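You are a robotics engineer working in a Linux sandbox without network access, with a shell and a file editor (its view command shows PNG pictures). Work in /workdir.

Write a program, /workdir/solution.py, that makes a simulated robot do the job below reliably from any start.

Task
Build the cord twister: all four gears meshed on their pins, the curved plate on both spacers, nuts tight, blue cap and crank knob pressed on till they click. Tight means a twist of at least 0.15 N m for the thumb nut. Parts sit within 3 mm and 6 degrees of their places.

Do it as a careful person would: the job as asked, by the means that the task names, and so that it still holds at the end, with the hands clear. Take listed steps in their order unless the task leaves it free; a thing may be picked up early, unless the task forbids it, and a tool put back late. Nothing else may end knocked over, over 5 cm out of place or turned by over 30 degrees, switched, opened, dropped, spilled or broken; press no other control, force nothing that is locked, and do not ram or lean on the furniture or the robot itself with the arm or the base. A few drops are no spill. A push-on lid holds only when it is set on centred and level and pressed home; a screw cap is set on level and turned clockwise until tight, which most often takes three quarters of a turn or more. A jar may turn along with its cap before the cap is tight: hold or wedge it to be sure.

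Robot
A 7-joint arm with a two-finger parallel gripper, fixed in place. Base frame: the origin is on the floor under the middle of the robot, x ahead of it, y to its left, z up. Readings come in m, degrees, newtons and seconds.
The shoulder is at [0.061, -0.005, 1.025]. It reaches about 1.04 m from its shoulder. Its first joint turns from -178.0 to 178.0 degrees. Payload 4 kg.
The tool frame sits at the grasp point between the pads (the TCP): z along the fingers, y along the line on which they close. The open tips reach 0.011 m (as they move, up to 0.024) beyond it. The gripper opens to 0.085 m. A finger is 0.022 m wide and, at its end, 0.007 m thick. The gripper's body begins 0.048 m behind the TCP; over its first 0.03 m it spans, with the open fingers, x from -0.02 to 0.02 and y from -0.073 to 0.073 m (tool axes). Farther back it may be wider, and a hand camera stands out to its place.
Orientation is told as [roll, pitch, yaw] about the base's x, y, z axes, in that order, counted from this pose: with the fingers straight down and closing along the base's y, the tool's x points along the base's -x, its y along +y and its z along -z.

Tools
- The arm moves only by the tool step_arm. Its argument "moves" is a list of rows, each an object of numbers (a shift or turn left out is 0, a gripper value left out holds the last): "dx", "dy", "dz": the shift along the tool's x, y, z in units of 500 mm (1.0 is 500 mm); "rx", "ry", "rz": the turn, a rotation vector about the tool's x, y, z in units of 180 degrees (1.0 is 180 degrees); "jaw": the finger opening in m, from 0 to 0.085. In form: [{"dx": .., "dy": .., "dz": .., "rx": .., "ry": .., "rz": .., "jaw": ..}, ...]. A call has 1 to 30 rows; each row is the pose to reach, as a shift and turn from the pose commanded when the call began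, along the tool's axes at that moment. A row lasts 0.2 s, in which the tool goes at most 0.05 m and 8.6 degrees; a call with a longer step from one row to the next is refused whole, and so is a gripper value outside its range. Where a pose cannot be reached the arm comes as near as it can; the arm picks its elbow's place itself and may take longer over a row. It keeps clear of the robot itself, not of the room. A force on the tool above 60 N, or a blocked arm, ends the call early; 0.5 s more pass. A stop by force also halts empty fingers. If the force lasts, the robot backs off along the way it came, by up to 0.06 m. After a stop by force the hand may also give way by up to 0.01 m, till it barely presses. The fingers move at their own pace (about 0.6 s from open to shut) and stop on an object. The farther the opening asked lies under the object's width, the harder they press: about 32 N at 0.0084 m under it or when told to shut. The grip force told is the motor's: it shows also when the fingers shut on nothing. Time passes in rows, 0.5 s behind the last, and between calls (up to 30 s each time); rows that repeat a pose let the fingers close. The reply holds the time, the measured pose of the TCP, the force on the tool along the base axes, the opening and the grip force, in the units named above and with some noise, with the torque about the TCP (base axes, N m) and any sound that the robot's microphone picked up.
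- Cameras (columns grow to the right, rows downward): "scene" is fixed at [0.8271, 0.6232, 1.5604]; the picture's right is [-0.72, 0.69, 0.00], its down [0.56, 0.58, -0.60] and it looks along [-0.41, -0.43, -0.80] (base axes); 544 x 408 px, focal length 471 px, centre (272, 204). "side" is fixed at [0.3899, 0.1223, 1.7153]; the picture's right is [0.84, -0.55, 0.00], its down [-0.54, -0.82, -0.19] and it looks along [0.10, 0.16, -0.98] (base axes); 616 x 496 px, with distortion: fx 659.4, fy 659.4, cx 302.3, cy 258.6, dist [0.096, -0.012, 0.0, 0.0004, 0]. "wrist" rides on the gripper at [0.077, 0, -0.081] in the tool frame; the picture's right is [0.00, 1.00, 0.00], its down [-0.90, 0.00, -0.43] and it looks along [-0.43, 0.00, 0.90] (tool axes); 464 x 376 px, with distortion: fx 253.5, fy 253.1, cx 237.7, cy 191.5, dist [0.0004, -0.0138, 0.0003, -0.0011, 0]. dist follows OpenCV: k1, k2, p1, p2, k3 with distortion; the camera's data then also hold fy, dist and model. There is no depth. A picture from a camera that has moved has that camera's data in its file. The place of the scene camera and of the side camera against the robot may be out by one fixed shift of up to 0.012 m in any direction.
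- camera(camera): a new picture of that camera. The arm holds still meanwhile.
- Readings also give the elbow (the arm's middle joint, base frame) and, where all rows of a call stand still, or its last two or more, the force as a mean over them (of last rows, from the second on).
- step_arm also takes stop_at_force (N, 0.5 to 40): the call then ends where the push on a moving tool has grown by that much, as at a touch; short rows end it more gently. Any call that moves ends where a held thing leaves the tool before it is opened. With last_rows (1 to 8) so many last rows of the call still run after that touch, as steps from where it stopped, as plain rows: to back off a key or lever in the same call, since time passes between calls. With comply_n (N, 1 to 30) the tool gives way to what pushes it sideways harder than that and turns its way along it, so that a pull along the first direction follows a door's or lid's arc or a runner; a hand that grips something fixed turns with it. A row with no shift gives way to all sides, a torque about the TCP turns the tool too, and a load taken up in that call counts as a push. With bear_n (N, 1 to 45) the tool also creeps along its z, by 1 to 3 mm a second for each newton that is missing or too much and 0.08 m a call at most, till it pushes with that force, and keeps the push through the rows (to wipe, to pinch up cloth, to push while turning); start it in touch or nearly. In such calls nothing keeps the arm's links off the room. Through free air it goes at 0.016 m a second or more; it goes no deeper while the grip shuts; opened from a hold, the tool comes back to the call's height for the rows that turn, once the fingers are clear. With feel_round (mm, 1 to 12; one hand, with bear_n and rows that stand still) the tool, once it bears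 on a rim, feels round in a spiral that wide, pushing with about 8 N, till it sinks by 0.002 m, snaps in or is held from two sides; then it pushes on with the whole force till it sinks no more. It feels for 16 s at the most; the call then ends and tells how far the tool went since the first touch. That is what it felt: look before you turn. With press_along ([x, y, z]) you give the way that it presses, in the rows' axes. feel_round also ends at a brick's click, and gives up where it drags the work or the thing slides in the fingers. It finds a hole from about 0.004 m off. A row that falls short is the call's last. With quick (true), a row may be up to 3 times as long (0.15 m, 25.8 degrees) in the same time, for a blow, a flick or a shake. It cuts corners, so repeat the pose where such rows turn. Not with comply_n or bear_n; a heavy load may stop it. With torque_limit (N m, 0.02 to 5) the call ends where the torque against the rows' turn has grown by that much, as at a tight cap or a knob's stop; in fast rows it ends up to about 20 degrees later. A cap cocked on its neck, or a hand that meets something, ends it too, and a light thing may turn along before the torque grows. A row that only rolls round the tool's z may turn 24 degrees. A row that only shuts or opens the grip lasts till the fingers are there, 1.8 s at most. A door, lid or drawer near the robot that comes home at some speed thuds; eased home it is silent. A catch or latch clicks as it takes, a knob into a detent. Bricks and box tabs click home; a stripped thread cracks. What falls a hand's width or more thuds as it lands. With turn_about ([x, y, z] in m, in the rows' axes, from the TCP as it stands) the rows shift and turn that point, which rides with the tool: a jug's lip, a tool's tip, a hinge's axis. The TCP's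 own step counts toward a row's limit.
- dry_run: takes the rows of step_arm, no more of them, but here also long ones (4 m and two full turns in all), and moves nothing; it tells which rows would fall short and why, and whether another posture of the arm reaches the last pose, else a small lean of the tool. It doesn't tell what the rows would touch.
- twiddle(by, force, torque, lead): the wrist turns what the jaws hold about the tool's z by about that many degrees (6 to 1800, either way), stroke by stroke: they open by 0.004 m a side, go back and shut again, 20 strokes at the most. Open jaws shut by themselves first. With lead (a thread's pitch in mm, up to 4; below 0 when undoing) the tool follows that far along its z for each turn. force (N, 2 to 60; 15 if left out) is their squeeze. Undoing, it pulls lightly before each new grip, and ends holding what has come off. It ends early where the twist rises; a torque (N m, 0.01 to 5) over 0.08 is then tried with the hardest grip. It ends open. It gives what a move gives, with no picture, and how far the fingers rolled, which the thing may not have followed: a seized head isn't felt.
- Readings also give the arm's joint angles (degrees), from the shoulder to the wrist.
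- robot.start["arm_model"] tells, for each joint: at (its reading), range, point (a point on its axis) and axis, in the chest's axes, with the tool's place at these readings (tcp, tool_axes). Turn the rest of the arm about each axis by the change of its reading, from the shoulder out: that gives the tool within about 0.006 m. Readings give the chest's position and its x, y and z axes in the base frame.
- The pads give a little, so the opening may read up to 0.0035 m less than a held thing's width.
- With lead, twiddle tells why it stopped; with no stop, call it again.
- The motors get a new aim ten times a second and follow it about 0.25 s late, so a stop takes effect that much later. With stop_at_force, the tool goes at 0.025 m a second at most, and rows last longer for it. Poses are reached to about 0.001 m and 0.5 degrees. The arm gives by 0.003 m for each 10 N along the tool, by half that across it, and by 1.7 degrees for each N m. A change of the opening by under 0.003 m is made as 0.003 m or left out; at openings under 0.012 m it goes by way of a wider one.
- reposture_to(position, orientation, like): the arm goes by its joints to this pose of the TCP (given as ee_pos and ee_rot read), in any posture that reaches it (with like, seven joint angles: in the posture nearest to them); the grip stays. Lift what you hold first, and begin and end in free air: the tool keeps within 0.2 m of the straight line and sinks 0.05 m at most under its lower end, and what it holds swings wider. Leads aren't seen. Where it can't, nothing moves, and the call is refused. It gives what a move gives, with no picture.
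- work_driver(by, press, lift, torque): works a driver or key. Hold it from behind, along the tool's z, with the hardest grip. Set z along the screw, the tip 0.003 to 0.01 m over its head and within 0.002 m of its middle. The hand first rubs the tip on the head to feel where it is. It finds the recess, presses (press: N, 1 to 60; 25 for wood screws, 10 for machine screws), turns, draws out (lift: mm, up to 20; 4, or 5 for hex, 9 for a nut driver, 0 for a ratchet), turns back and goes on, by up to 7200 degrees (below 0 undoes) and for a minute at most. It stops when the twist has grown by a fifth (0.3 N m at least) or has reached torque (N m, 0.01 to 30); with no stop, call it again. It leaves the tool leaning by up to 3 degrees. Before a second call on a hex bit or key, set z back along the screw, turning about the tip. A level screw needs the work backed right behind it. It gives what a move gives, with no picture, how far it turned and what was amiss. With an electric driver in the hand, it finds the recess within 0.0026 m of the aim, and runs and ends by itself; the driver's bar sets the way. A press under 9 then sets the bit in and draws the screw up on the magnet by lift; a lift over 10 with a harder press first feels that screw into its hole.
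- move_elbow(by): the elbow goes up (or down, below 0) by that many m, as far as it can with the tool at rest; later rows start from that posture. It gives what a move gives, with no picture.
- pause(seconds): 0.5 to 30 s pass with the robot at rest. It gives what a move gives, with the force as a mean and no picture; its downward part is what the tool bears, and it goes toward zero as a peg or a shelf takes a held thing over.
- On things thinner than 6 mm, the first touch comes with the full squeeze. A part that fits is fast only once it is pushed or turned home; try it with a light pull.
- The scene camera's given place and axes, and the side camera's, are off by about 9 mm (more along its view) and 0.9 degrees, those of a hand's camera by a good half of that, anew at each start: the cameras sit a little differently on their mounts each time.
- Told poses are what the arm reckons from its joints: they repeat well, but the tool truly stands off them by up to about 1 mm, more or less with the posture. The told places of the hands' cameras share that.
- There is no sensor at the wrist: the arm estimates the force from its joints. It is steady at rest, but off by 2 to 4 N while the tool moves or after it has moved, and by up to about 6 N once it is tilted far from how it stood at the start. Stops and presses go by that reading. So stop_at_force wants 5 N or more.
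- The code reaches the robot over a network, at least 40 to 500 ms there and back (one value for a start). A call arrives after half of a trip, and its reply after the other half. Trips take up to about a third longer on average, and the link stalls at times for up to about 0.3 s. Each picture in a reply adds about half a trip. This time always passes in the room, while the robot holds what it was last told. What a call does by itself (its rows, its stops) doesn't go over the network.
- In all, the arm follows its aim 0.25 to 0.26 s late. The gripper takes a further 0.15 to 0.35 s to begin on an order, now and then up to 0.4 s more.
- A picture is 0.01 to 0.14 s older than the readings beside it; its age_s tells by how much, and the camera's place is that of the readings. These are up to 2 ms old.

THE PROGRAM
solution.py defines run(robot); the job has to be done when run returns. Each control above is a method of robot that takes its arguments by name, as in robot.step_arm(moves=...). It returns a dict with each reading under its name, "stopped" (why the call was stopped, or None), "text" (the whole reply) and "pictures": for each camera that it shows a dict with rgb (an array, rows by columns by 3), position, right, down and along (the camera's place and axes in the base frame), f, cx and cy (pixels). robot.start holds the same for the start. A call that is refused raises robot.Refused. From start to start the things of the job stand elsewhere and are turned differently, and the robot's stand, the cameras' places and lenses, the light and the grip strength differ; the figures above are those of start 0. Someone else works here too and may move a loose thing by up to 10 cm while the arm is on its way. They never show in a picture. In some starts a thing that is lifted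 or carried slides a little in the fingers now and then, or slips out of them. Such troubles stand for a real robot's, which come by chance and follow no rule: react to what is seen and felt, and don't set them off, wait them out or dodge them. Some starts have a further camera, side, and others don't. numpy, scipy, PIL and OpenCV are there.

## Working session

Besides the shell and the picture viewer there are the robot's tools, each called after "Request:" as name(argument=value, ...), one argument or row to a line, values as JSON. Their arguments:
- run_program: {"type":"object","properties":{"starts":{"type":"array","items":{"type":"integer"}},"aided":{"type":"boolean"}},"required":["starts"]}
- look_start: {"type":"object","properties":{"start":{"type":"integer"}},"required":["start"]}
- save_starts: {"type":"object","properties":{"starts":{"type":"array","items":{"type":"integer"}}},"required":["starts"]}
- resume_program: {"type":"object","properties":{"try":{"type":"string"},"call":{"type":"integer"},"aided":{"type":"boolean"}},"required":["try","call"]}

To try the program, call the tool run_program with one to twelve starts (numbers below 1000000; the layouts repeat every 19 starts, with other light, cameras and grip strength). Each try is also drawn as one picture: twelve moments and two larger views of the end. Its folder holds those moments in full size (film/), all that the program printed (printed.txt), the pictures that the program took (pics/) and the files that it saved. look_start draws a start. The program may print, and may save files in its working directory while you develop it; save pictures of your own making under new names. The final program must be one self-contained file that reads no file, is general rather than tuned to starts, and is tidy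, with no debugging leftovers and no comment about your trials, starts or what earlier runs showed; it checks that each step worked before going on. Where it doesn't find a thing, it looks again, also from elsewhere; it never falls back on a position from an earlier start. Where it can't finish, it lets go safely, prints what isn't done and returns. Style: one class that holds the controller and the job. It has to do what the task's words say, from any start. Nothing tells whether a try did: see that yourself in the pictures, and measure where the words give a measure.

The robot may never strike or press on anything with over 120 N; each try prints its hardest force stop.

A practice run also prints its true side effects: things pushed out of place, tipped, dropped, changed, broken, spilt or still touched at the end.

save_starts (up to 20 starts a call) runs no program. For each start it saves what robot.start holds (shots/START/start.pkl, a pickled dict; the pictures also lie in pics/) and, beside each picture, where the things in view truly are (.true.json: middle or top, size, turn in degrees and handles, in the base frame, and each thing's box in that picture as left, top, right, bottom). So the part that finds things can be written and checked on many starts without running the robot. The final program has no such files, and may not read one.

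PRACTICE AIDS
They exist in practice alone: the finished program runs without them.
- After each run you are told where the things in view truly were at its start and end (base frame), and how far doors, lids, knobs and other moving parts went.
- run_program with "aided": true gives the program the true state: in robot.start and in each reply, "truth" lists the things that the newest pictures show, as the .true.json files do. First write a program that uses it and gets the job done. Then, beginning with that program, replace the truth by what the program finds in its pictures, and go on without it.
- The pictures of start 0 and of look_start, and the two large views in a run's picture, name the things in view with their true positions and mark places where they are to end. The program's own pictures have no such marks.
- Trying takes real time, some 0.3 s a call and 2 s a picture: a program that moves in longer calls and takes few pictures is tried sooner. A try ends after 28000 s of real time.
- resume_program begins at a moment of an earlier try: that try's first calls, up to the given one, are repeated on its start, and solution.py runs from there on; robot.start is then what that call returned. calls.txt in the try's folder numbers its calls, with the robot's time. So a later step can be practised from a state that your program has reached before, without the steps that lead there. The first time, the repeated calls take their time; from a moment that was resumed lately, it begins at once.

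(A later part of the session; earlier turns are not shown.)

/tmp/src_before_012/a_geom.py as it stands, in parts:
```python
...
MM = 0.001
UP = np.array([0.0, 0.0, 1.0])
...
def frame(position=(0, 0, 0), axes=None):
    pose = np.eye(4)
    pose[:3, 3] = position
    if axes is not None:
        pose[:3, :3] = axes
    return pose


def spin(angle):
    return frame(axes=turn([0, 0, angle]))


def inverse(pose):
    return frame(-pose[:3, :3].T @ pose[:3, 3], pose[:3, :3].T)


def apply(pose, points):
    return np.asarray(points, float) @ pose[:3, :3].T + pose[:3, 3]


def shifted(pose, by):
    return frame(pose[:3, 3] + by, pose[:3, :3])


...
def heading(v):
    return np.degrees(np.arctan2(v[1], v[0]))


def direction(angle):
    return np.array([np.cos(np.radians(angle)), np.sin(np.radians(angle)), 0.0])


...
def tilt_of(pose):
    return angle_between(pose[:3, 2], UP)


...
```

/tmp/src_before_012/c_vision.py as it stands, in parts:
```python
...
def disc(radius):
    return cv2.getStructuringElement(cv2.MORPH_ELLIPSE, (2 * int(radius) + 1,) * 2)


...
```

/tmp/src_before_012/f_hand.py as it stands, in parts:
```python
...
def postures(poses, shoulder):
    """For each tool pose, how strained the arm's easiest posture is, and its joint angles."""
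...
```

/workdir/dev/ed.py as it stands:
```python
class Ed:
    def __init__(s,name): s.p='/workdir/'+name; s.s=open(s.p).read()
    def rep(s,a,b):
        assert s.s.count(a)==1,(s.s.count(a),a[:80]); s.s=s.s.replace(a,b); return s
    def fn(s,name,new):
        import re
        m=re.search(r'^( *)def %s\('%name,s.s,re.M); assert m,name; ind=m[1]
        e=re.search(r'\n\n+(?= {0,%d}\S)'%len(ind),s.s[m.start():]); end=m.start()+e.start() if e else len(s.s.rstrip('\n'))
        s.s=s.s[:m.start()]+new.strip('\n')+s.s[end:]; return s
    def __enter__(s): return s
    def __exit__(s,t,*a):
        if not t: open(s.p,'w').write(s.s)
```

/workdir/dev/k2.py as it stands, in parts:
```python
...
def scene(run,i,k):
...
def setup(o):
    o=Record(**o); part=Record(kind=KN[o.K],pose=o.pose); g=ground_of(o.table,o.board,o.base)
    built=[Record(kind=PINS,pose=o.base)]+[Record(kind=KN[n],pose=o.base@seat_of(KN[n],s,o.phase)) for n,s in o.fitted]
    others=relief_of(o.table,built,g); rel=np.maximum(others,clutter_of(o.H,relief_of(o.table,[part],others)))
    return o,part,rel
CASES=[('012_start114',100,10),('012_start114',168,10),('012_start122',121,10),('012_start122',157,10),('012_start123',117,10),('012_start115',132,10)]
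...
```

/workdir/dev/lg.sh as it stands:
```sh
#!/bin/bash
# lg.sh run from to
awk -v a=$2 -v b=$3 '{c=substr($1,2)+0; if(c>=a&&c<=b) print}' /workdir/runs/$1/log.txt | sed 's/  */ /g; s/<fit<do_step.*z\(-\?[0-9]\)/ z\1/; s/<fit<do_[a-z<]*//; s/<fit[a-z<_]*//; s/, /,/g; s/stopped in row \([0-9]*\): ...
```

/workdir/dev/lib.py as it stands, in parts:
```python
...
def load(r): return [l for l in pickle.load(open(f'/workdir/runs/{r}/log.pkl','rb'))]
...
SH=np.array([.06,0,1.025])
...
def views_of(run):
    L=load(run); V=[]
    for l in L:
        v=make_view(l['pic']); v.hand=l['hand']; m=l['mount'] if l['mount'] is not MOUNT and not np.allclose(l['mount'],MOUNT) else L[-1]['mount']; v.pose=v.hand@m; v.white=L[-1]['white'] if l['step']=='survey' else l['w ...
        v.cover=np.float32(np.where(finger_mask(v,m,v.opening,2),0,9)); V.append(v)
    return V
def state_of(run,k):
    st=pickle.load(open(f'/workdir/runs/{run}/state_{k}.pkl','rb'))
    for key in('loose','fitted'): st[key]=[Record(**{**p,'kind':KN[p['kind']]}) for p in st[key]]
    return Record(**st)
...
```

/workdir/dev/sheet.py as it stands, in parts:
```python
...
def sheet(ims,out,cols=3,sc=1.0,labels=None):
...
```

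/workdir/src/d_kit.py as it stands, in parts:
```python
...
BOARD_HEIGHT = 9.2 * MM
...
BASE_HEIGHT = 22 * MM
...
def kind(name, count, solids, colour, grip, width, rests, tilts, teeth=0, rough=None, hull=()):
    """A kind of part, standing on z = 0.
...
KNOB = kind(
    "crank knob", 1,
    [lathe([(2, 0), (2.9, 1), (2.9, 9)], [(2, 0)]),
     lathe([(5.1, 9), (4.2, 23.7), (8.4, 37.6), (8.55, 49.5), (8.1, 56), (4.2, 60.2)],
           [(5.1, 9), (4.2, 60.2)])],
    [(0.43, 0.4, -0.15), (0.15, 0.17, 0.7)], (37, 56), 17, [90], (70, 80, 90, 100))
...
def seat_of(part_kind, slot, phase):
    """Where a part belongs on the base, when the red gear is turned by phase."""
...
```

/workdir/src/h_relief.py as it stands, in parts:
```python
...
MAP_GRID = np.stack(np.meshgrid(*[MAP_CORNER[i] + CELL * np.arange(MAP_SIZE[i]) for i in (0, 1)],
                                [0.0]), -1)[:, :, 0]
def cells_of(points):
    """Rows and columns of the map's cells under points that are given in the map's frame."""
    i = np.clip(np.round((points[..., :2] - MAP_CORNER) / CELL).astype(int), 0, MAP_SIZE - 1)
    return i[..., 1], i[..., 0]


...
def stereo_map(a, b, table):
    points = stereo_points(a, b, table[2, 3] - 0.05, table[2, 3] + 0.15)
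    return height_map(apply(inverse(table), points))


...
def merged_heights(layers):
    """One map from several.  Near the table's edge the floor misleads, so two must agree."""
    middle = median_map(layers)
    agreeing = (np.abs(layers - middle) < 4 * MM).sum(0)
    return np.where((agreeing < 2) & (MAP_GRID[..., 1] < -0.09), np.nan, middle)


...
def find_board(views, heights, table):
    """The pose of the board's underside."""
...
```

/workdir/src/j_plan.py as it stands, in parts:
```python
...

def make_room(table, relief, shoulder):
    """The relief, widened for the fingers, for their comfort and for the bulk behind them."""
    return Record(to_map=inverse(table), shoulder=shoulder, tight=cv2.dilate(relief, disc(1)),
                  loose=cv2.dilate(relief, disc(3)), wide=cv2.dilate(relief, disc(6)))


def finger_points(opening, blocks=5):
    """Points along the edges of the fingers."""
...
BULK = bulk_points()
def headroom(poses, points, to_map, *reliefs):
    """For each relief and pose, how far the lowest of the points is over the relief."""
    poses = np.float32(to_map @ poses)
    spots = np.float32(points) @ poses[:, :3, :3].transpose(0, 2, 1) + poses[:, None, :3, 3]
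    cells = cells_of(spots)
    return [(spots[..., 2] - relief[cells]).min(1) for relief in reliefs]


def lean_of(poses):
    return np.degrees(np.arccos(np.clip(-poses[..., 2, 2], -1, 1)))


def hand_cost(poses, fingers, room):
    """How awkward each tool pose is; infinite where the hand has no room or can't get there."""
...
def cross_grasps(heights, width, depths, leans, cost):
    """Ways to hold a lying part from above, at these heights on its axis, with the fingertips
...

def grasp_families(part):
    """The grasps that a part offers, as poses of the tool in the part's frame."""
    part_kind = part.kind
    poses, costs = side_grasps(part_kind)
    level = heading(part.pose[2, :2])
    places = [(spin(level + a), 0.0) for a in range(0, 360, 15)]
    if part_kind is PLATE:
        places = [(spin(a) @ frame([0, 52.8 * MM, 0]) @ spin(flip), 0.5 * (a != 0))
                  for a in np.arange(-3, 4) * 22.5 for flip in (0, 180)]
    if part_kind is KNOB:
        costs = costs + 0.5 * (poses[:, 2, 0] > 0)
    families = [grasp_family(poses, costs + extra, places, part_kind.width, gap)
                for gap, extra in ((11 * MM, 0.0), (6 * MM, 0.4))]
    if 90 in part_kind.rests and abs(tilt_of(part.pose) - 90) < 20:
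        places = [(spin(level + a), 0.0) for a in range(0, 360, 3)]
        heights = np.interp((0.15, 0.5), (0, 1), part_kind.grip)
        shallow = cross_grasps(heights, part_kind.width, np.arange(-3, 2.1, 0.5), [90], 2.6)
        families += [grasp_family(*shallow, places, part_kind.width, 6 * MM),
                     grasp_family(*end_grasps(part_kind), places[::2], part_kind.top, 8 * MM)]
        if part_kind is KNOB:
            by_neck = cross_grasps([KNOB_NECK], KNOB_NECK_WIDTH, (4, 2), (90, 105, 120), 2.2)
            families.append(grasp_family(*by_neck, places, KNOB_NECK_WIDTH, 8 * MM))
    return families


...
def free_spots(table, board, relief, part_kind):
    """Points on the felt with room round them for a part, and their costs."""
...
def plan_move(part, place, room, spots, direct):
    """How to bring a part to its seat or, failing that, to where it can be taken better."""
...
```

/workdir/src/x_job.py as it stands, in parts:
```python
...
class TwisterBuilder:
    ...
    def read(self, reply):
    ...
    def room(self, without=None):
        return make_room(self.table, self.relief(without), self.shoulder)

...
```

View /workdir/runs/014_start8/pics/000_side.png

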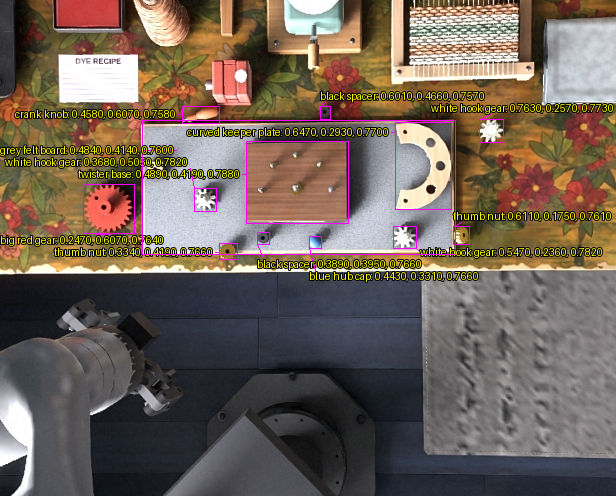

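View /workdir/v/a.png

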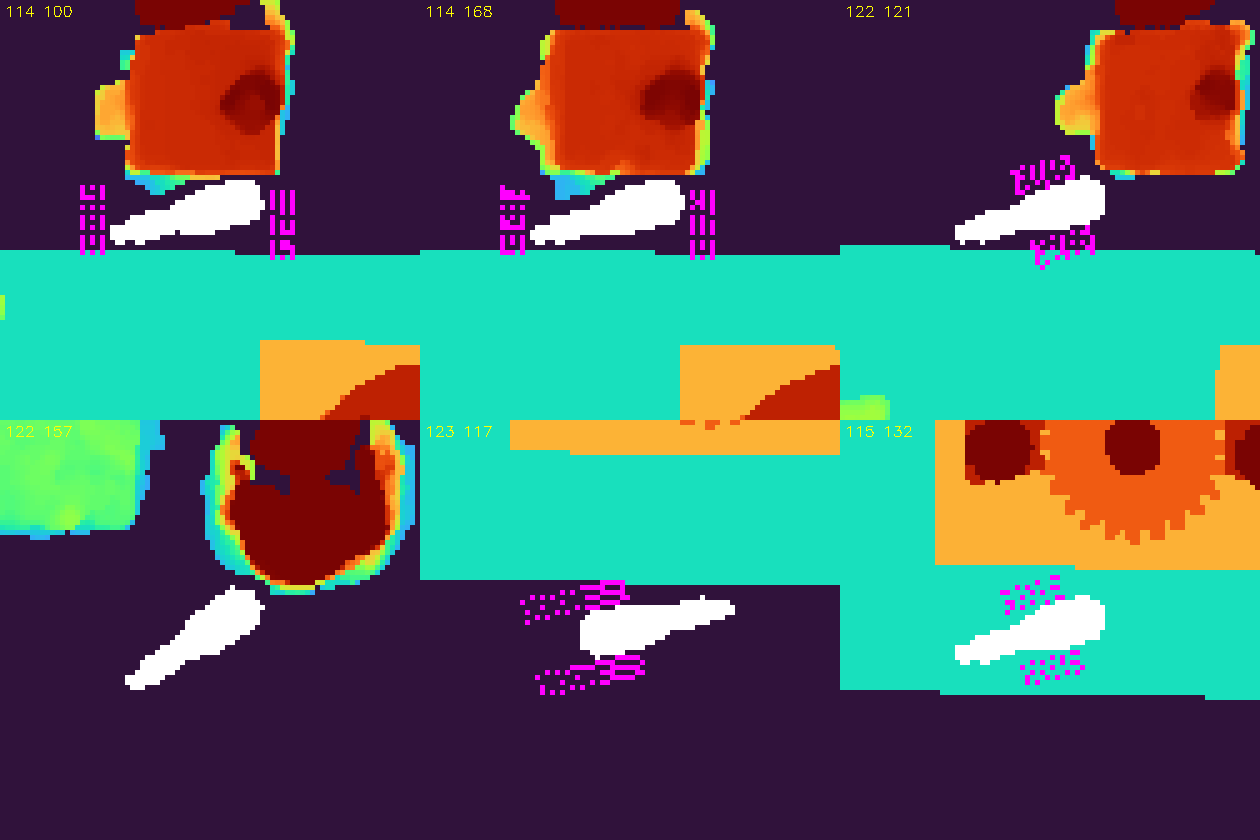

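```bash
cd /workdir && cat dev/hl.sh; for r in 013_start0 013_start152 013_start8; do echo == $r; grep -v '^c[0-9]* t[0-9]*    \.' runs/$r/log.txt | cut -c1-170 | head -30; done; cat src/h_relief.py | sed -n 1,179p
```

```text
#!/bin/bash
/workdir/dev/lg.sh $1 $2 $3 ${4:-150} | grep -v ' \. \| gap [0-9-]*\.[0-9] \['
== 013_start0
c38 t47 CAL True [6.6 2.2 0.4] [ 0.6 -0.4 -1. ] [524.8 383.4 780.8]
c38 t47 STOCK acer:69/99@660,399 acer:69/98@416,482  nut:74/90@560,203  nut:73/87@352,383  cap:59/89@295,455 gear:66/77@738,175 gear:64/78@478,265 gear:58/79@614,304 late
c44 t74 LOCATE p20 crank knob 0.74 merit 1.31 err [ 0.3 -0.6  1.3] tilt 90/90
c44 t74 PLAN 6.88 6/-4 > 6/-35 gap 8.00 stage t89
c52 t87 PICK p22 0.86 moved [0.2 0.3 0. ] err [ 0.5 -0.4  1.3] tilt 90/90 w 59.5 miss [0.7 0.5 0.3] [0.1 0.  0.1]
== 013_start152
c38 t45 CAL True [-2.5  3.   5.3] [ 0.8 -0.3  0.4] [524.9 382.9 780.6]
c38 t45 STOCK  cap:71/91@295,454 acer:76/84@416,481 acer:75/83@660,399 late:65/86@664,275  nut:79/69@352,381  nut:69/78@560,203 gear:69/75@478,265 gear:70/72@738,174 gear
c44 t71 LOCATE p20 crank knob 0.65 merit 1.38 err [ 0.2 -0.9  1.4] tilt 90/90
c44 t71 #### RECOVER 1
c71 t99 REFIT True [66. 64. 65.] [-0.1 -0.1 -0.1] yaw 0.0 phase 0.0
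c71 t99 STOCK acer:75/84@416,481 acer:72/84@660,399  cap:71/80@295,454 late:63/86@664,275  nut:66/78@560,203 gear:72/70@738,174 gear:65/77@478,265 gear:64/76@614,303  nut
c78 t124 LOCATE p36 crank knob 0.64 merit 1.32 err [ 0.5 -1.   1.7] tilt 90/90
c78 t124 #### RECOVER 1
c105 t154 REFIT True [64. 63. 66.] [0.1 0.2 0.1] yaw 0.0 phase 0.0
c105 t154 STOCK acer:77/84@416,481 acer:73/85@660,399 late:65/86@664,275  cap:71/80@295,455  nut:71/78@560,203  nut:76/69@352,381 gear:67/77@614,303 gear:66/76@479,265 ge
c111 t178 LOCATE p52 crank knob 0.63 merit 1.35 err [ 0.3 -1.   1.1] tilt 90/90
c111 t178 PLAN 1.68 6/-3 > 6/-35 gap 8.00 stage t89
c119 t192 PICK p54 0.84 moved [0.1 0.4 0. ] err [ 0.2 -0.9  1.1] tilt 90/90 w 59.1 miss [-0.  -0.6  0.1] [0.  0.  0.2]
== 013_start8
c38 t47 CAL True [-0.7  3.3  0.2] [0.3 0.1 0.6] [490.1 419.3 780. ]
c38 t47 STOCK acer:71/92@602,466 acer:64/95@389,395  nut:67/82@334,419 gear:66/83@247,607 late:58/87@629,311 gear:71/70@368,505 gear:66/74@764,257  cap:57/72@443,331  nut
c44 t73 LOCATE p20 crank knob 0.64 merit 1.20 err [0.7 0.8 0.1] tilt 90/90
c44 t73 PLAN 5.21 -3/95 > 3/73 gap 6.00 stage t89
c52 t88 PICK p22 0.76 moved [-0.8 -0.6  0.1] err [-0.1  0.1  0.2] tilt 90/90 w 22.9 miss [ 0.5 -0.6  0.7] [0.2 0.2 0.2]
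c52 t88 #### RECOVER 1
c80 t114 REFIT True [63. 65. 58.] [-0.1 -0.3  0.1] yaw 0.0 phase 0.0
c80 t114 STOCK acer:71/91@602,466 acer:62/94@389,394 late:64/89@630,311 gear:66/81@247,607  nut:66/80@334,420 gear:67/74@764,257 gear:69/71@368,505  cap:61/78@443,331  nu
c87 t139 LOCATE p37 crank knob 0.62 merit 1.12 err [0.7 0.4 1.1] tilt 90/90
c87 t139 PLAN 2.42 -3/94 > 3/72 gap 6.00 stage t89
c95 t151 PICK p39 0.80 moved [-1.2 -0.3  0. ] err [-0.5  0.   1.1] tilt 90/90 w 22.9 miss [0.1 0.7 0. ] [-0.1  0.1 -0. ]
c95 t151 #### RECOVER 1
c123 t177 REFIT True [64. 66. 58.] [-0.   0.2 -0.2] yaw -0.0 phase 0.0
c123 t177 STOCK acer:68/90@602,466 acer:63/92@389,395 late:64/89@629,311 gear:68/83@247,607  nut:63/76@335,420 gear:69/67@368,505 gear:62/72@764,257  cap:56/75@443,331  n
c129 t202 LOCATE p54 crank knob 0.51 merit 1.21 err [ 0.2  0.4 -0.6] tilt 90/90
c129 t202 #### RECOVER 1
c156 t229 REFIT True [63. 59. 64.] [ 0.2 -0.1 -0.2] yaw -0.0 phase 0.0
c156 t229 STOCK acer:74/90@389,395 acer:69/87@602,466 late:66/89@629,311  nut:67/84@334,419 gear:66/83@247,607 gear:70/74@764,257  cap:59/82@443,331 gear:69/70@368,505 kn
c162 t253 LOCATE p70 crank knob 0.67 merit 1.28 err [0.2 0.7 0. ] tilt 90/90
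c162 t253 PLAN 1.99 3/-87 > 3/-109 gap 6.00 stage t89
c170 t268 PICK p72 0.71 moved [-0.  -0.5  0. ] err [0.3 0.3 0. ] tilt 90/90 w 22.9 miss [-0.2 -0.4 -0. ] [ 0.3  0.1 -0.3]
c170 t268 #### RECOVER 1
c197 t291 REFIT True [63. 59. 64.] [ 0.  -0.   0.1] yaw -0.0 phase 0.0
c197 t291 STOCK acer:69/91@602,466 acer:65/93@389,394 late:68/89@629,311 gear:65/81@247,608  nut:68/79@334,419 gear:68/76@763,257 gear:68/69@368,505  cap:62/74@443,331 kn
c203 t316 LOCATE p87 crank knob 0.67 merit 1.17 err [ 0.2  0.7 -0.4] tilt 90/90
c203 t316 #### RECOVER 1
c230 t340 REFIT True [65. 55. 63.] [-0.2 -0.   0.3] yaw 0.1 phase 0.0
c230 t340 STOCK acer:67/89@602,466 acer:57/93@389,394 late:64/85@629,311 gear:69/76@764,257 gear:61/83@247,607  nut:63/82@334,419  cap:57/78@443,331 gear:65/70@367,505  n


# ---------------------------------------------------------------- heights from two pictures

def stereo_points(a, b, low, high):
    """Points between two heights that both views show."""
    between = b.pose[:3, 3] - a.pose[:3, 3]
    across = unit(between)
    along = unit(across * across[2] - UP)
    axes = np.c_[across, np.cross(along, across), along]
    focal, size = 230.0, 500
    scale = focal * np.linalg.norm(between)
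    ahead = unit(a.pose[:3, 2] + b.pose[:3, 2] + 2 * a.hand[:3, 2]) @ axes
    middle = focal * ahead[:2] / ahead[2]
    eye = a.pose[2, 3]
    least = int(scale / (eye - low)) - 8
    count = 16 * int(np.ceil((scale / max(eye - high, 0.09) + 8 - least) / 16))
    columns, rows = np.meshgrid(*[np.arange(size)] * 2)
    u, v = columns - size / 2 + middle[0], rows - size / 2 + middle[1]
    images, valid = [], []
    for view, shift in ((a, least / 2), (b, -least / 2)):
        rays = np.dstack([u + shift, v, np.full_like(u, focal)])
        uv = pixels(view, rays @ axes.T @ view.pose[:3, :3])
        valid.append(cv2.erode(in_sight(view, uv).astype(np.uint8), disc(1)) > 0)
        images.append(np.log(sample(cv2.GaussianBlur(view.rgb, (0, 0), 0.6), uv) + 20))
    if (valid[0] & valid[1]).sum() < 1000:
        return np.zeros((0, 3))
    images[1] += np.median((images[0] - images[1])[valid[0] & valid[1]], axis=0)
    noise = np.random.default_rng(0).integers(0, 255, (2, size, size, 3))
    images = [np.pad(np.where(seen[..., None], np.clip((image - 3) * 97, 0, 255), fill)
                     .astype(np.uint8), ((0, 0), (count, 0), (0, 0)))
              for image, seen, fill in zip(images, valid, noise)]
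    matcher = cv2.StereoSGBM_create(
        0, count, 5, P1=900, P2=6000, disp12MaxDiff=1, preFilterCap=31, uniquenessRatio=8,
        speckleWindowSize=80, speckleRange=1, mode=cv2.STEREO_SGBM_MODE_HH)
    offset = matcher.compute(*images)[:, count:] / 16
    inner = [cv2.erode(seen.astype(np.uint8), disc(3)) > 0 for seen in valid]
    match = np.clip(np.round(columns - offset).astype(int), 0, size - 1)
    good = (offset > 0.5) & inner[0] & inner[1][rows, match]
    rays = np.dstack([u + least / 2, v, np.full_like(u, focal)])[good]
    points = rays / focal * (scale / (offset[good] + least))[:, None] @ axes.T + a.pose[:3, 3]
    return points[(points[:, 2] > low) & (points[:, 2] < high)]


def table_level(points):
    """The height at which the table, the board and the base's top all have points."""
    edges = np.arange(points[:, 2].min() - 0.04, points[:, 2].max() + 0.04, 0.5 * MM)
    counts = ndimage.gaussian_filter1d(np.histogram(points[:, 2], edges)[0].astype(float), 2.5)
    middles = edges[:-1] + 0.25 * MM
    support = sum(np.sqrt(np.interp(middles + step, middles, counts))
                  for step in (0, BOARD_HEIGHT, BOARD_HEIGHT + BASE_HEIGHT))
    return middles[support.argmax()]


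# ---------------------------------------------------------------- maps of the table

CELL = 2 * MM
MAP_CORNER = np.array([-0.50, -0.26])
MAP_SIZE = np.array([500, 300])
MAP_GRID = np.stack(np.meshgrid(*[MAP_CORNER[i] + CELL * np.arange(MAP_SIZE[i]) for i in (0, 1)],
                                [0.0]), -1)[:, :, 0]


def cells_of(points):
    """Rows and columns of the map's cells under points that are given in the map's frame."""
    i = np.clip(np.round((points[..., :2] - MAP_CORNER) / CELL).astype(int), 0, MAP_SIZE - 1)
    return i[..., 1], i[..., 0]


def height_map(points):
    """The highest point over each cell, or nan."""
    heights = np.full(MAP_SIZE[::-1], np.nan, np.float32)
    np.fmax.at(heights, cells_of(points), points[:, 2])
    return heights


def stereo_map(a, b, table):
    points = stereo_points(a, b, table[2, 3] - 0.05, table[2, 3] + 0.15)
    return height_map(apply(inverse(table), points))


def median_map(layers):
    """The median of the layers that have a value."""
    layers = np.sort(layers, axis=0)
    count = np.isfinite(layers).sum(0)
    middle = np.take_along_axis(layers, np.array([np.maximum(count - 1, 0) // 2, count // 2]), 0)
    return middle.mean(0)


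def merged_heights(layers):
    """One map from several.  Near the table's edge the floor misleads, so two must agree."""
    middle = median_map(layers)
    agreeing = (np.abs(layers - middle) < 4 * MM).sum(0)
    return np.where((agreeing < 2) & (MAP_GRID[..., 1] < -0.09), np.nan, middle)


def find_rectangle(filled, size, yaws):
    """The pose, in the map's frame, of the rectangle that stands out best in a map of shares."""
    ring = size + 30 * MM
    share = size.prod() / ring.prod()
    span = np.arange(-0.45, 0.45, CELL)
    grid = np.stack(np.meshgrid(span, span, [0.0]), -1)[:, :, 0]
    best = (None, 0.0)
    for yaw in yaws:
        spots = grid @ turn([0, 0, yaw]).T
        plan = sample(np.float32(filled), (spots[..., :2] - MAP_CORNER) / CELL, cv2.BORDER_CONSTANT)
        on = box_mean(plan, size, CELL)
        score = on - (box_mean(plan, ring, CELL) - share * on) / (1 - share)
        at = np.unravel_index(score.argmax(), score.shape)
        if score[at] > best[1]:
            best = frame(spots[at], turn([0, 0, yaw])), score[at]
    return best


def find_base(heights, table):
    """The base's pose, but for half a turn, and a score."""
    top = BOARD_HEIGHT + BASE_HEIGHT
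    filled = np.abs(heights - top) < 7 * MM
    pose, score = find_rectangle(filled, BASE_SIZE, range(0, 180, 2))
    if pose is None:
        return None, 0.0
    on_it = (np.abs(apply(inverse(pose), MAP_GRID)[..., :2]) < BASE_SIZE / 2).all(-1)
    return table @ shifted(pose, np.median(heights[on_it & filled]) * UP), score


def calibrate(alike, turned, base):
    """Fits the camera's place on the hand and the base's pose together.

    The views alike were taken with one attitude of the hand, the turned ones with others.
    Returns the camera's place, the base's pose and the share of edges found in the worst view.
    """
    def fit(views, solids, pose, values, reaches):
        def layout(x):
            mount, placed = nudged(MOUNT, x[:6]), nudged(pose, x[6:])
            return [(view, solids, inverse(view.hand @ mount) @ placed) for view in views]

        sigma = [5, 5, 5, 0.7, 0.7, 0.7, 10, 10, 10, 0.3, 0.3, 3]
        return fit_edges(layout, values, sigma, reaches, np.zeros(12))

    first, _ = fit(alike, BASE_SLAB, base, np.zeros(12), (10, 8, 6, 4, 3, 2))
    carry = base[:3, :3].T @ (alike[0].hand @ MOUNT)[:3, :3]
    offsets = [np.array([x, y, 0]) for x in range(-12, 13, 4) for y in range(-12, 13, 4)]
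    trials = []
    for offset in sorted(offsets, key=np.linalg.norm):
        start = first + np.r_[offset, 0, 0, 0, carry @ offset, 0, 0, 0]
        trials.append(fit(alike + turned, BASE_SLAB, base, start, (8, 6, 4, 3, 2)))
        if np.nanmin(trials[-1][1]) > 0.5:
            break
    values, _ = max(trials, key=lambda trial: np.nanmean(trial[1]))
    base, values[6:] = nudged(base, values[6:]), 0
    fits = []
    for pose in (base, base @ spin(180)):
        x, shares = fit(alike + turned, BASE_SOLIDS, pose, values, (3, 2, 2, 1.5, 1.5))
        fits.append((nudged(MOUNT, x[:6]), nudged(pose, x[6:]), np.nanmin(shares)))
    return max(fits, key=lambda found: found[2])


def find_board(views, heights, table):
    """The pose of the board's underside."""
    pose, _ = find_rectangle(heights > BOARD_HEIGHT / 2, BOARD_SIZE, np.arange(-12, 12.1, 1))
    pose = table @ pose
    values, _ = fit_edges(
        lambda x: [(view, BOARD_SLAB, inverse(view.pose) @ nudged(pose, x)) for view in views],
        np.zeros(6), [3, 3, 0.01, 0.001, 0.001, 1], (8, 7, 6, 5, 4, 3, 2, 2))
    return nudged(pose, values)


def within(pose, size, points, margin=0.0):
    """Which points lie over a rectangle that has this pose."""
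    return (np.abs(apply(inverse(pose), points)[..., :2]) < size / 2 + margin).all(-1)


def colours_at(views, points):
    """The colours that each view shows at a grid of points; nan where it doesn't see them."""
    layers = []
    for view in views:
        uv = project(view, points)
        layers.append(np.where(in_sight(view, uv)[..., None], sample(view.rgb, uv), np.nan))
    return np.array(layers, np.float32)
```

```bash
cd /workdir && export OMP_NUM_THREADS=1 && cp -r src /tmp/src_before_014 && cat src/a_geom.py && cat > /tmp/e1.py <<'EOF'
exec(open('/workdir/dev/ed.py').read())
with Ed('src/j_plan.py') as e:
    e.rep('np.arange(-3, 2.1, 0.5), [90], 2.6)','(1, 2, 3), [90], 2.6)')
    e.rep('''def make_room(table, relief, shoulder):
    """The relief, widened for the fingers, for their comfort and for the bulk behind them."""
    return Record(to_map=inverse(table), shoulder=shoulder, tight=cv2.dilate(relief, disc(1)),
                  loose=cv2.dilate(relief, disc(3)), wide=cv2.dilate(relief, disc(6)))''',
'''def make_room(table, relief, shoulder, margin=1):
    """The relief, widened for the fingers, for their comfort and for the bulk behind them."""
    return Record(to_map=inverse(table), shoulder=shoulder, bare=relief,
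                  tight=cv2.dilate(relief, disc(margin)), loose=cv2.dilate(relief, disc(3)),
                  wide=cv2.dilate(relief, disc(6)))''')
open('/workdir/src/j_plan.py','a').write('''

def plan_drag(part, room, heights):
    """How to slide a lying part, under the half-open fingertips, to where it can be taken."""
    if not is_lying(part):
        return None
    width, level = part.kind.width, heading(part.pose[2, :2])
    steps = np.array([frame(length * MM * direction(a))
                      for length in (15, 25, 40, 60) for a in range(0, 360, 15)])
    paths = np.array([[frame(t * step[:3, 3]) @ part.pose for t in (0, 0.2, 0.4, 0.6, 0.8, 1)]
                      for step in steps])
    lifted, = headroom(paths[:, 1:].reshape(-1, 4, 4), part.kind.skin[::3], room.to_map, room.bare)
    solid = cv2.blur(np.float32(heights > -5 * MM), (21, 21))
    ends = (room.to_map @ paths[:, -1] @ np.r_[part.kind.middle, 1])[:, :3]
    paths = paths[(np.abs(lifted) < 2.5 * MM).reshape(-1, 5).all(1) & (solid[cells_of(ends)] > 0.8)]
    if not len(paths):
        return None

    def costs_along(poses, opening, depth, gap):
        ways, _ = cross_grasps(np.interp((0.2, 0.5), (0, 1), part.kind.grip), opening, [depth], [90], 0)
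        ways = np.concatenate([spin(level + a) @ ways for a in range(0, 360, 15)])
        ways = ways[lean_of(part.pose @ ways) < 35]
        tools = (poses[:, :, None] @ ways).reshape(-1, 4, 4)
        costs = hand_cost(tools, finger_points(opening + gap), room) + 2 * np.abs(tools[:, 2, 1])
        return ways, costs.reshape(len(poses), -1, len(ways)).max(1)

    ways, costs = costs_along(paths, 0.8 * width, -0.3 * width / MM, 0)
    costs += 2 * costs_along(paths[:, -1:], width, 4, 11 * MM)[1].min(1, keepdims=True)
    costs += np.linalg.norm(paths[:, -1, :3, 3] - part.pose[:3, 3], axis=1)[:, None] / (100 * MM)
    path, way = np.unravel_index(costs.argmin(), costs.shape)
    if np.isfinite(costs[path, way]):
        return Record(cost=costs[path, way], grasp=ways[way], start=part.pose, target=paths[path, -1],
                      width=0.8 * width, gap=0, seated=False)
    return None
''')
with Ed('src/j_plan.py') as e:
    e.rep('''    if 90 in part_kind.rests and abs(tilt_of(part.pose) - 90) < 20:''','''    if is_lying(part):''')
    e.rep('''def grasp_families(part):''','''def is_lying(part):
    return 90 in part.kind.rests and abs(tilt_of(part.pose) - 90) < 20


def grasp_families(part):''')
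EOF
python3 /tmp/e1.py
cat > dev/k5.py <<'EOF'
exec(open('/workdir/dev/k2.py').read().split("if __name__")[0])
import os
def scene13(run,i):
    f=f'/workdir/dev/scene_{run}_{i}.pkl'
    if os.path.exists(f): return pickle.load(open(f,'rb'))
    st=state_of('012_start114' if int(run.split('start')[1])%19==0 else '012_start122',10); V=views_of(run)
    W=V[i-1:i+2]; st.table[2,3]=W[1].l['base'][2,3]-BASE_HEIGHT-BOARD_HEIGHT
    sw=[j for j in range(i) if V[j].l['tag']=='sweep'][-13:]; S=[V[j] for j in sw]; H=merged_heights([stereo_map(a,b,st.table) for a,b in zip(S,S[1:])])
    board=find_board(S,H,st.table); pose=W[2].l['found'][1]; K=KNOB
    L=[stereo_map(a,b,st.table) for a,b in zip(W,W[1:])]; near=np.linalg.norm((apply(st.table,MAP_GRID)-apply(pose,K.middle))[...,:2],axis=2)<.09
    H=np.where(near,merged_heights(L+[H]),H)
    o=dict(H=H,table=st.table,board=board,base=W[1].l['base'],phase=-90,fitted=[],pose=pose,K=K.name); pickle.dump(o,open(f,'wb')); return o
C=[(c[0],c[1],scene(*c)) for c in CASES[:4]]
import re
for r in (0,114,133,152,8,122,141,160):
    run='013_start%d'%r
    for i in re.findall(r'LOCATE p(\d+)',open(f'/workdir/runs/{run}/log.txt').read())[:2]: C.append((run,int(i),scene13(run,int(i))))
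ims=[]
for run,i,o in C:
    o,part,rel=setup(o); seat_=o.base@seat_of(part.kind,0,o.phase); sp=free_spots(o.table,o.board,rel,part.kind); out=[]
    t0=time.time(); dr=plan_drag(part,make_room(o.table,rel,SH),o.H); t1=time.time()-t0
    M=[plan_move(part,seat_,make_room(o.table,rel,SH,m),sp,True) for m in (1,0)]
    for m in M: out.append('%-38s'%(m and '%.1f w%.0f l%.0f %s'%(m.cost,m.width*1e3,lean_of(m.start@m.grasp),np.round(apply(inverse(m.grasp),[0*UP,KNOB.top*UP])[:,0]*1e3,1))))
    print(run,i,*out,dr and 'drag %.1f lean %.0f step %s %.1fs'%(dr.cost,lean_of(dr.start@dr.grasp),np.round(o.table[:3,:3].T@(dr.target-dr.start)[:3,3]*1e3),t1))
    r,cc=cells_of(apply(inverse(o.table)@part.pose,part.kind.middle)); w=42
    im=cv2.applyColorMap(np.uint8(np.clip(rel/0.06,0,1)**.6*255),cv2.COLORMAP_TURBO)[...,::-1].copy(); im[np.isnan(o.H)]//=2
    im[cells_of(apply(inverse(o.table)@part.pose,part.kind.skin))]=255
    if dr:
        im[cells_of(apply(inverse(o.table)@dr.target,part.kind.skin))]=160; im[cells_of(apply(inverse(o.table)@dr.start@dr.grasp,finger_points(dr.width,2)))]=(255,0,255)
    im=np.pad(im,((w,w),(w,w),(0,0)))[r:r+2*w,cc:cc+2*w]; ims.append(cv2.resize(im[::-1],None,fx=3,fy=3,interpolation=0))
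sheet(ims,'/workdir/v/a.png',5,1.,[c[0][-3:]+' %d'%c[1] for c in C])
EOF
python3 dev/k5.py
```

```text
"""Builds the cord twister from its loose parts.

The parts are found with the wrist camera by fitting their known shapes to the edges in its
pictures.  Each one is set upright if need be, taken from above, and put on its pin by feel.
Lengths are in metres and angles in degrees; shapes are written in millimetres.
"""
from itertools import product
from types import SimpleNamespace as Record

import cv2
import numpy as np
from scipy import ndimage
from scipy.spatial.transform import Rotation

MM = 0.001
UP = np.array([0.0, 0.0, 1.0])
TOOL_DOWN = np.diag([-1.0, 1.0, -1.0])


# ---------------------------------------------------------------- frames

def unit(v):
    v = np.asarray(v, float)
    return v / np.maximum(np.linalg.norm(v, axis=-1, keepdims=True), 1e-12)


def wrap(angle, period=360.0):
    return (angle + period / 2) % period - period / 2


def turn(vector):
    """Rotation matrix of a rotation vector in degrees."""
    return cv2.Rodrigues(np.radians(np.asarray(vector, float)))[0]


def turn_vector(matrix):
    return Rotation.from_matrix(matrix[:3, :3]).as_rotvec(degrees=True)


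def frame(position=(0, 0, 0), axes=None):
    pose = np.eye(4)
    pose[:3, 3] = position
    if axes is not None:
        pose[:3, :3] = axes
    return pose


def spin(angle):
    return frame(axes=turn([0, 0, angle]))


def inverse(pose):
    return frame(-pose[:3, :3].T @ pose[:3, 3], pose[:3, :3].T)


def apply(pose, points):
    return np.asarray(points, float) @ pose[:3, :3].T + pose[:3, 3]


def shifted(pose, by):
    return frame(pose[:3, 3] + by, pose[:3, :3])


def nudged(pose, step):
    """The pose moved in its own axes by six numbers: millimetres, then degrees."""
    return pose @ frame(np.asarray(step[:3]) * MM, turn(step[3:6]))


def heading(v):
    return np.degrees(np.arctan2(v[1], v[0]))


def direction(angle):
    return np.array([np.cos(np.radians(angle)), np.sin(np.radians(angle)), 0.0])


def angle_between(a, b):
    return np.degrees(np.arccos(np.clip(unit(a) @ unit(b), -1, 1)))


def tilt_of(pose):
    return angle_between(pose[:3, 2], UP)


def swing(a, b):
    """The least rotation that takes direction a to direction b."""
    axis = np.cross(a, b)
    if np.linalg.norm(axis) < 1e-9:
        axis = np.cross(a, [1.0, 0.3, 0.1])
    return turn(unit(axis) * angle_between(a, b))


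def tool_axes(yaw, lean=0.0):
    """Fingers down; a positive lean swings the fingertips toward the camera's side."""
    return turn([0, 0, yaw]) @ TOOL_DOWN @ turn([0, lean, 0])

012_start114 100 6.4 w60 l6 [-7.3  9.3]                 6.4 w60 l6 [-7.3  9.3]                 None
012_start114 168 6.0 w60 l6 [-7.3  9.3]                 6.0 w60 l6 [-7.3  9.3]                 None
012_start122 121 None                                   6.0 w60 l6 [-7.3  9.3]                 None
012_start122 157 None                                   None                                   None
013_start0 20 6.4 w60 l6 [-7.3  9.3]                 6.4 w60 l6 [-7.3  9.3]                 None
013_start114 20 6.4 w60 l6 [-7.3  9.3]                 6.4 w60 l6 [-7.3  9.3]                 None
013_start133 20 6.9 w60 l6 [-8.3  8.3]                 6.4 w60 l6 [-7.3  9.3]                 None
013_start152 20 None                                   None                                   None
013_start152 36 6.5 w60 l6 [-7.3  9.3]                 5.6 w60 l0 [-5.2  3.2]                 None
013_start8 20 None                                   6.2 w60 l6 [-7.3  9.3]                 None
013_start8 37 None                                   None                                   drag 2.5 lean 15 step [-34.  21.   0.] 0.1s
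013_start122 20 7.2 w60 l6 [-9.3  7.3]                 6.1 w60 l6 [-7.3  9.3]                 None
013_start122 37 4.1 w17 l6 [-39.8  20.4]               4.1 w17 l6 [-39.8  20.4]               drag 2.2 lean 15 step [-21.  13.   0.] 0.1s
013_start141 20 None                                   6.2 w60 l6 [-7.3  9.3]                 None
013_start141 37 None                                   7.5 w60 l6 [-5.3 11.3]                 None
013_start160 20 None                                   6.7 w60 l6 [-8.3  8.3]                 None
013_start160 37 None                                   7.0 w17 l33 [43.9 -8.2]                None
```

View /workdir/v/a.png

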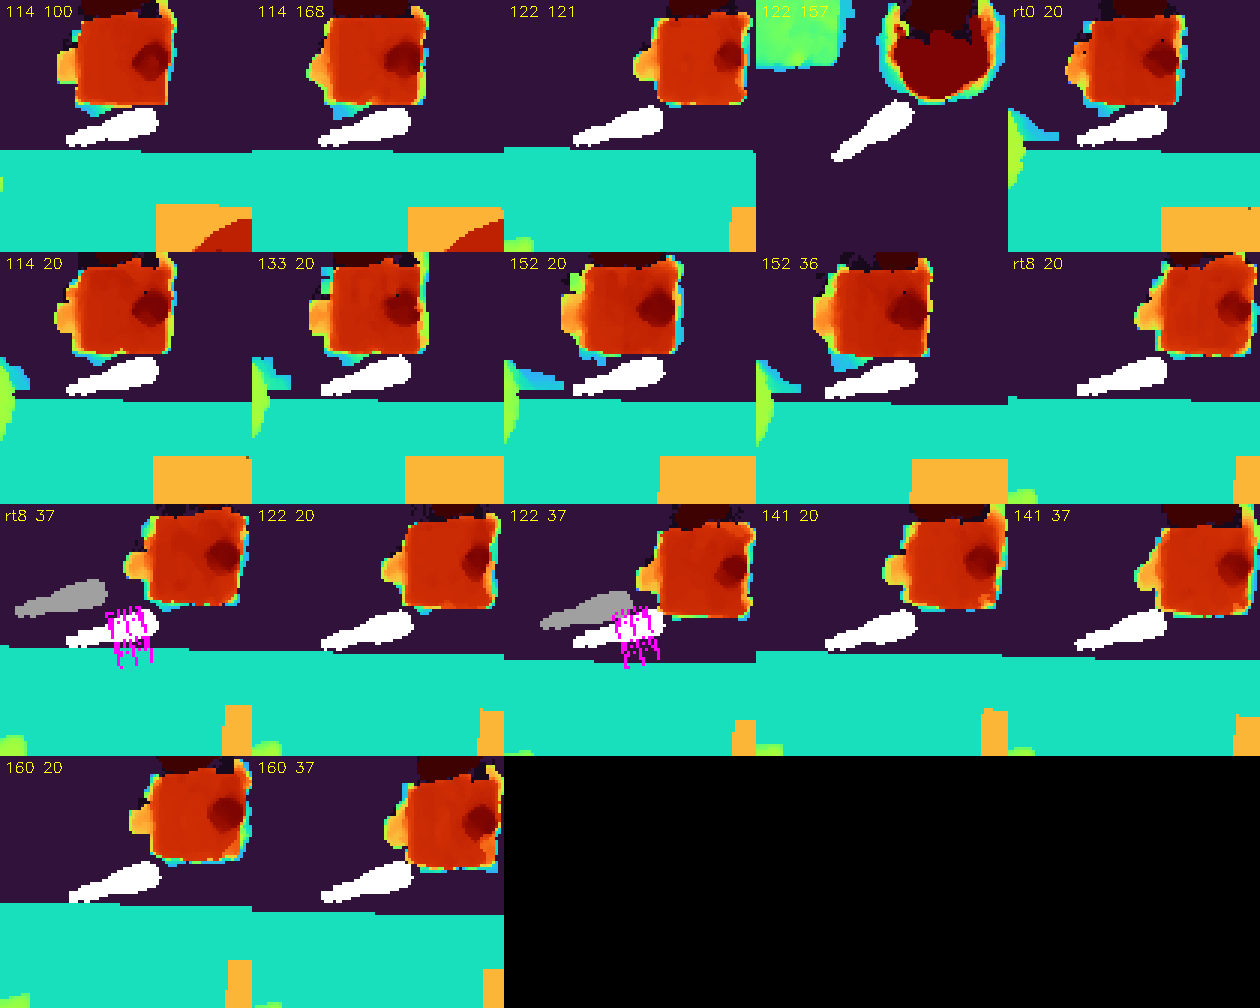

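```bash
cd /workdir && export OMP_NUM_THREADS=1 && cat > dev/k6.py <<'EOF'
exec(open('/workdir/dev/k5.py').read().split("ims=[]")[0])
for run,i,o in C[2:3]+C[9:]+C[:1]:
    o,part,rel=setup(o); room=make_room(o.table,rel,SH); level=heading(part.pose[2,:2])
    low=apply(room.to_map@part.pose,part.kind.skin)[:,2].min()
    solid = cv2.blur(np.float32(o.H > -5 * MM), (21, 21))
    print(run,i,'low %.1f'%(low*1e3),'solid',solid[cells_of(apply(room.to_map@part.pose,part.kind.middle))],'reach',np.linalg.norm((apply(part.pose,.045*UP)-SH)[:2]))
    ways,_=cross_grasps([.041,.0465],.0136,[-5.1],[90],0); ways=np.concatenate([spin(level+a)@ways for a in range(0,360,15)]); ways=ways[lean_of(part.pose@ways)<35]
    T=part.pose@ways; t,=headroom(T,finger_points(.0136),room.to_map,room.tight); b,=headroom(T,BULK,room.to_map,room.wide); s,_=postures(T,SH)
    print(' roll',np.round(np.degrees(np.arcsin(T[::4,2,1]))),'tight',np.round(t[::4]*1e3),'bulk',np.round(b[::4]*1e3),'strain',s[::4],s[1::4])
EOF
python3 dev/k6.py
```

```text
012_start122 121 low 1.0 solid 1.0 reach 0.727146500609452
 roll [ -0. -30. -15.  15.  30.] tight [ 5. -3. 10.  1.  3.] bulk [39. 53. 33. 60. -5.] strain [ 3.82  0.   16.29  0.   21.08] [ 4.22  0.   16.29  0.   21.07]
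013_start8 20 low 1.1 solid 1.0 reach 0.7281287690421117
 roll [  0. -30. -15.  15.  30.] tight [ 5. -3.  9.  1. -4.] bulk [40. 54. 33. 62. -5.] strain [ 4.56  0.   16.28  0.   21.05] [ 5.05  0.   16.28  0.   21.04]
013_start8 37 low 2.0 solid 1.0 reach 0.72533930702793
 roll [ -0. -30. -15.  15.  30.] tight [ 6. -2.  3.  2.  1.] bulk [39. 55. 33. 64. -4.] strain [ 2.78  0.   16.3   0.   21.11] [ 3.    0.   16.3   0.   21.11]
013_start122 20 low 1.1 solid 1.0 reach 0.7269060912474695
 roll [ -0. -30. -15.  15.  30.] tight [ 5. -3.  7.  1.  3.] bulk [39. 54. 33. 61. -5.] strain [ 3.65  0.   16.29  0.   21.09] [ 4.03  0.   16.29  0.   21.08]
013_start122 37 low 2.2 solid 1.0 reach 0.7338555261427995
 roll [ -0. -30. -15.  15.  30.] tight [ 8.  4. 11.  9. -6.] bulk [40. 55. 33. 45. -4.] strain [15.62  0.   16.3   0.   21.11] [15.62  0.   16.29  0.   21.1 ]
013_start141 20 low 1.3 solid 1.0 reach 0.7269347350723742
 roll [  0. -30. -15.  15.  30.] tight [ 5. -2. 11.  1. -4.] bulk [ 40.  54.  33.  61. -11.] strain [ 3.67  0.   16.29  0.   21.09] [ 4.08  0.   16.29  0.   21.07]
013_start141 37 low 1.4 solid 1.0 reach 0.73151461401429
 roll [  0. -30. -15.  15.  30.] tight [ 6.  3.  9.  8. -6.] bulk [40. 54. 33. 58. -5.] strain [10.96  0.   16.29  0.   21.06] [15.62  0.   16.29  0.   21.05]
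013_start160 20 low 0.4 solid 1.0 reach 0.7272862236815396
 roll [ -0. -30. -15.  15.  30.] tight [ 4. -3. 10.  0.  3.] bulk [39. 53. 33. 60. -6.] strain [ 3.82  0.   16.28  0.   21.03] [ 4.31  0.   16.28  0.   21.01]
013_start160 37 low 0.6 solid 1.0 reach 0.7336541624040265
 roll [ -0. -30. -15.  15.  30.] tight [11.  2.  8.  8. -9.] bulk [38. 53. 34. 57. -5.] strain [15.62  0.   16.28  0.   21.02] [15.62  0.   16.28  0.   21.01]
012_start114 100 low 1.8 solid 1.0 reach 0.7166666680985089
 roll [ -0. -30. -15.  15.  30.] tight [-35.  -8. -39. -31. -44.] bulk [ 33.  30.   4.  47. -15.] strain [ 0.49  0.   16.26  0.   20.81] [ 0.63  0.   16.26  0.   20.79]
```

```bash
cd /workdir && export OMP_NUM_THREADS=1 && cat > /tmp/e2.py <<'EOF'
exec(open('/workdir/dev/ed.py').read())
with Ed('src/j_plan.py') as e:
    e.fn('plan_drag','''def plan_drag(part, room, heights):
    """How to slide a lying part, under the half-open fingertips, to where it can be taken."""
    width, level = part.kind.width, heading(part.pose[2, :2])
    paths = np.array([[shifted(part.pose, t * length * MM * direction(a)) for t in np.linspace(0, 1, 6)]
                      for length in (15, 25, 40, 60) for a in range(0, 360, 15)])
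    gaps, = headroom(paths[:, 1:].reshape(-1, 4, 4), part.kind.skin[::3], room.to_map, room.bare)
    ends = room.to_map @ paths[:, -1] @ np.r_[part.kind.middle, 1]
    seen = cv2.blur(np.float32(heights > -5 * MM), (21, 21))[cells_of(ends)]
    paths = paths[(np.abs(gaps - MM) < 3.5 * MM).reshape(-1, 5).all(1) & (seen > 0.8)]
    if not is_lying(part) or not len(paths):
        return None

    def ways_along(poses, opening, depth, gap):
        ways, _ = cross_grasps([np.interp(0.3, (0, 1), part.kind.grip)], opening, [depth], [90], 0)
        ways = np.concatenate([spin(level + a) @ ways for a in range(0, 360, 5)])
        ways = ways[lean_of(part.pose @ ways) < 35]
        tools = (poses[:, :, None] @ ways).reshape(-1, 4, 4)
        costs = hand_cost(tools, finger_points(opening + gap), room) + 2 * np.abs(tools[:, 2, 1])
        return ways, costs.reshape(len(poses), -1, len(ways)).max(1)

    ways, costs = ways_along(paths, 0.8 * width, -0.3 * width / MM, 0)
    costs += 2 * ways_along(paths[:, -1:], width, 3, 11 * MM)[1].min(1, keepdims=True)
    costs += np.linalg.norm(paths[:, -1, :3, 3] - part.pose[:3, 3], axis=1)[:, None] / (100 * MM)
    path, way = np.unravel_index(costs.argmin(), costs.shape)
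    if np.isinf(costs[path, way]):
        return None
    return Record(cost=costs[path, way], grasp=ways[way], start=part.pose, target=paths[path, -1],
                  width=0.8 * width, gap=0, seated=False)
''')
EOF
python3 /tmp/e2.py; python3 dev/k5.py
```

```text
012_start114 100 6.4 w60 l6 [-7.3  9.3]                 6.4 w60 l6 [-7.3  9.3]                 None
012_start114 168 6.0 w60 l6 [-7.3  9.3]                 6.0 w60 l6 [-7.3  9.3]                 None
012_start122 121 None                                   6.0 w60 l6 [-7.3  9.3]                 drag 1.4 lean 10 step [-21.  13.   0.] 0.1s
012_start122 157 None                                   None                                   drag 3.0 lean 25 step [ -1. -60.   0.] 0.4s
013_start0 20 6.4 w60 l6 [-7.3  9.3]                 6.4 w60 l6 [-7.3  9.3]                 None
013_start114 20 6.4 w60 l6 [-7.3  9.3]                 6.4 w60 l6 [-7.3  9.3]                 None
013_start133 20 6.9 w60 l6 [-8.3  8.3]                 6.4 w60 l6 [-7.3  9.3]                 None
013_start152 20 None                                   None                                   None
013_start152 36 6.5 w60 l6 [-7.3  9.3]                 5.6 w60 l0 [-5.2  3.2]                 None
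013_start8 20 None                                   6.2 w60 l6 [-7.3  9.3]                 drag 1.9 lean 15 step [-34.  21.   0.] 0.1s
013_start8 37 None                                   None                                   drag 1.5 lean 10 step [-34.  21.   0.] 0.1s
013_start122 20 7.2 w60 l6 [-9.3  7.3]                 6.1 w60 l6 [-7.3  9.3]                 drag 1.6 lean 5 step [-21.  13.   0.] 0.1s
013_start122 37 4.1 w17 l6 [-39.8  20.4]               4.1 w17 l6 [-39.8  20.4]               drag 1.8 lean 10 step [-21.  13.   0.] 0.1s
013_start141 20 None                                   6.2 w60 l6 [-7.3  9.3]                 drag 1.6 lean 5 step [-21.  13.   0.] 0.1s
013_start141 37 None                                   7.5 w60 l6 [-5.3 11.3]                 drag 1.8 lean 10 step [-21.  13.   0.] 0.1s
013_start160 20 None                                   6.7 w60 l6 [-8.3  8.3]                 drag 1.5 lean 10 step [-17.  18.   0.] 0.1s
013_start160 37 None                                   7.0 w17 l33 [43.9 -8.2]                drag 1.8 lean 10 step [-21.  13.   0.] 0.1s
```

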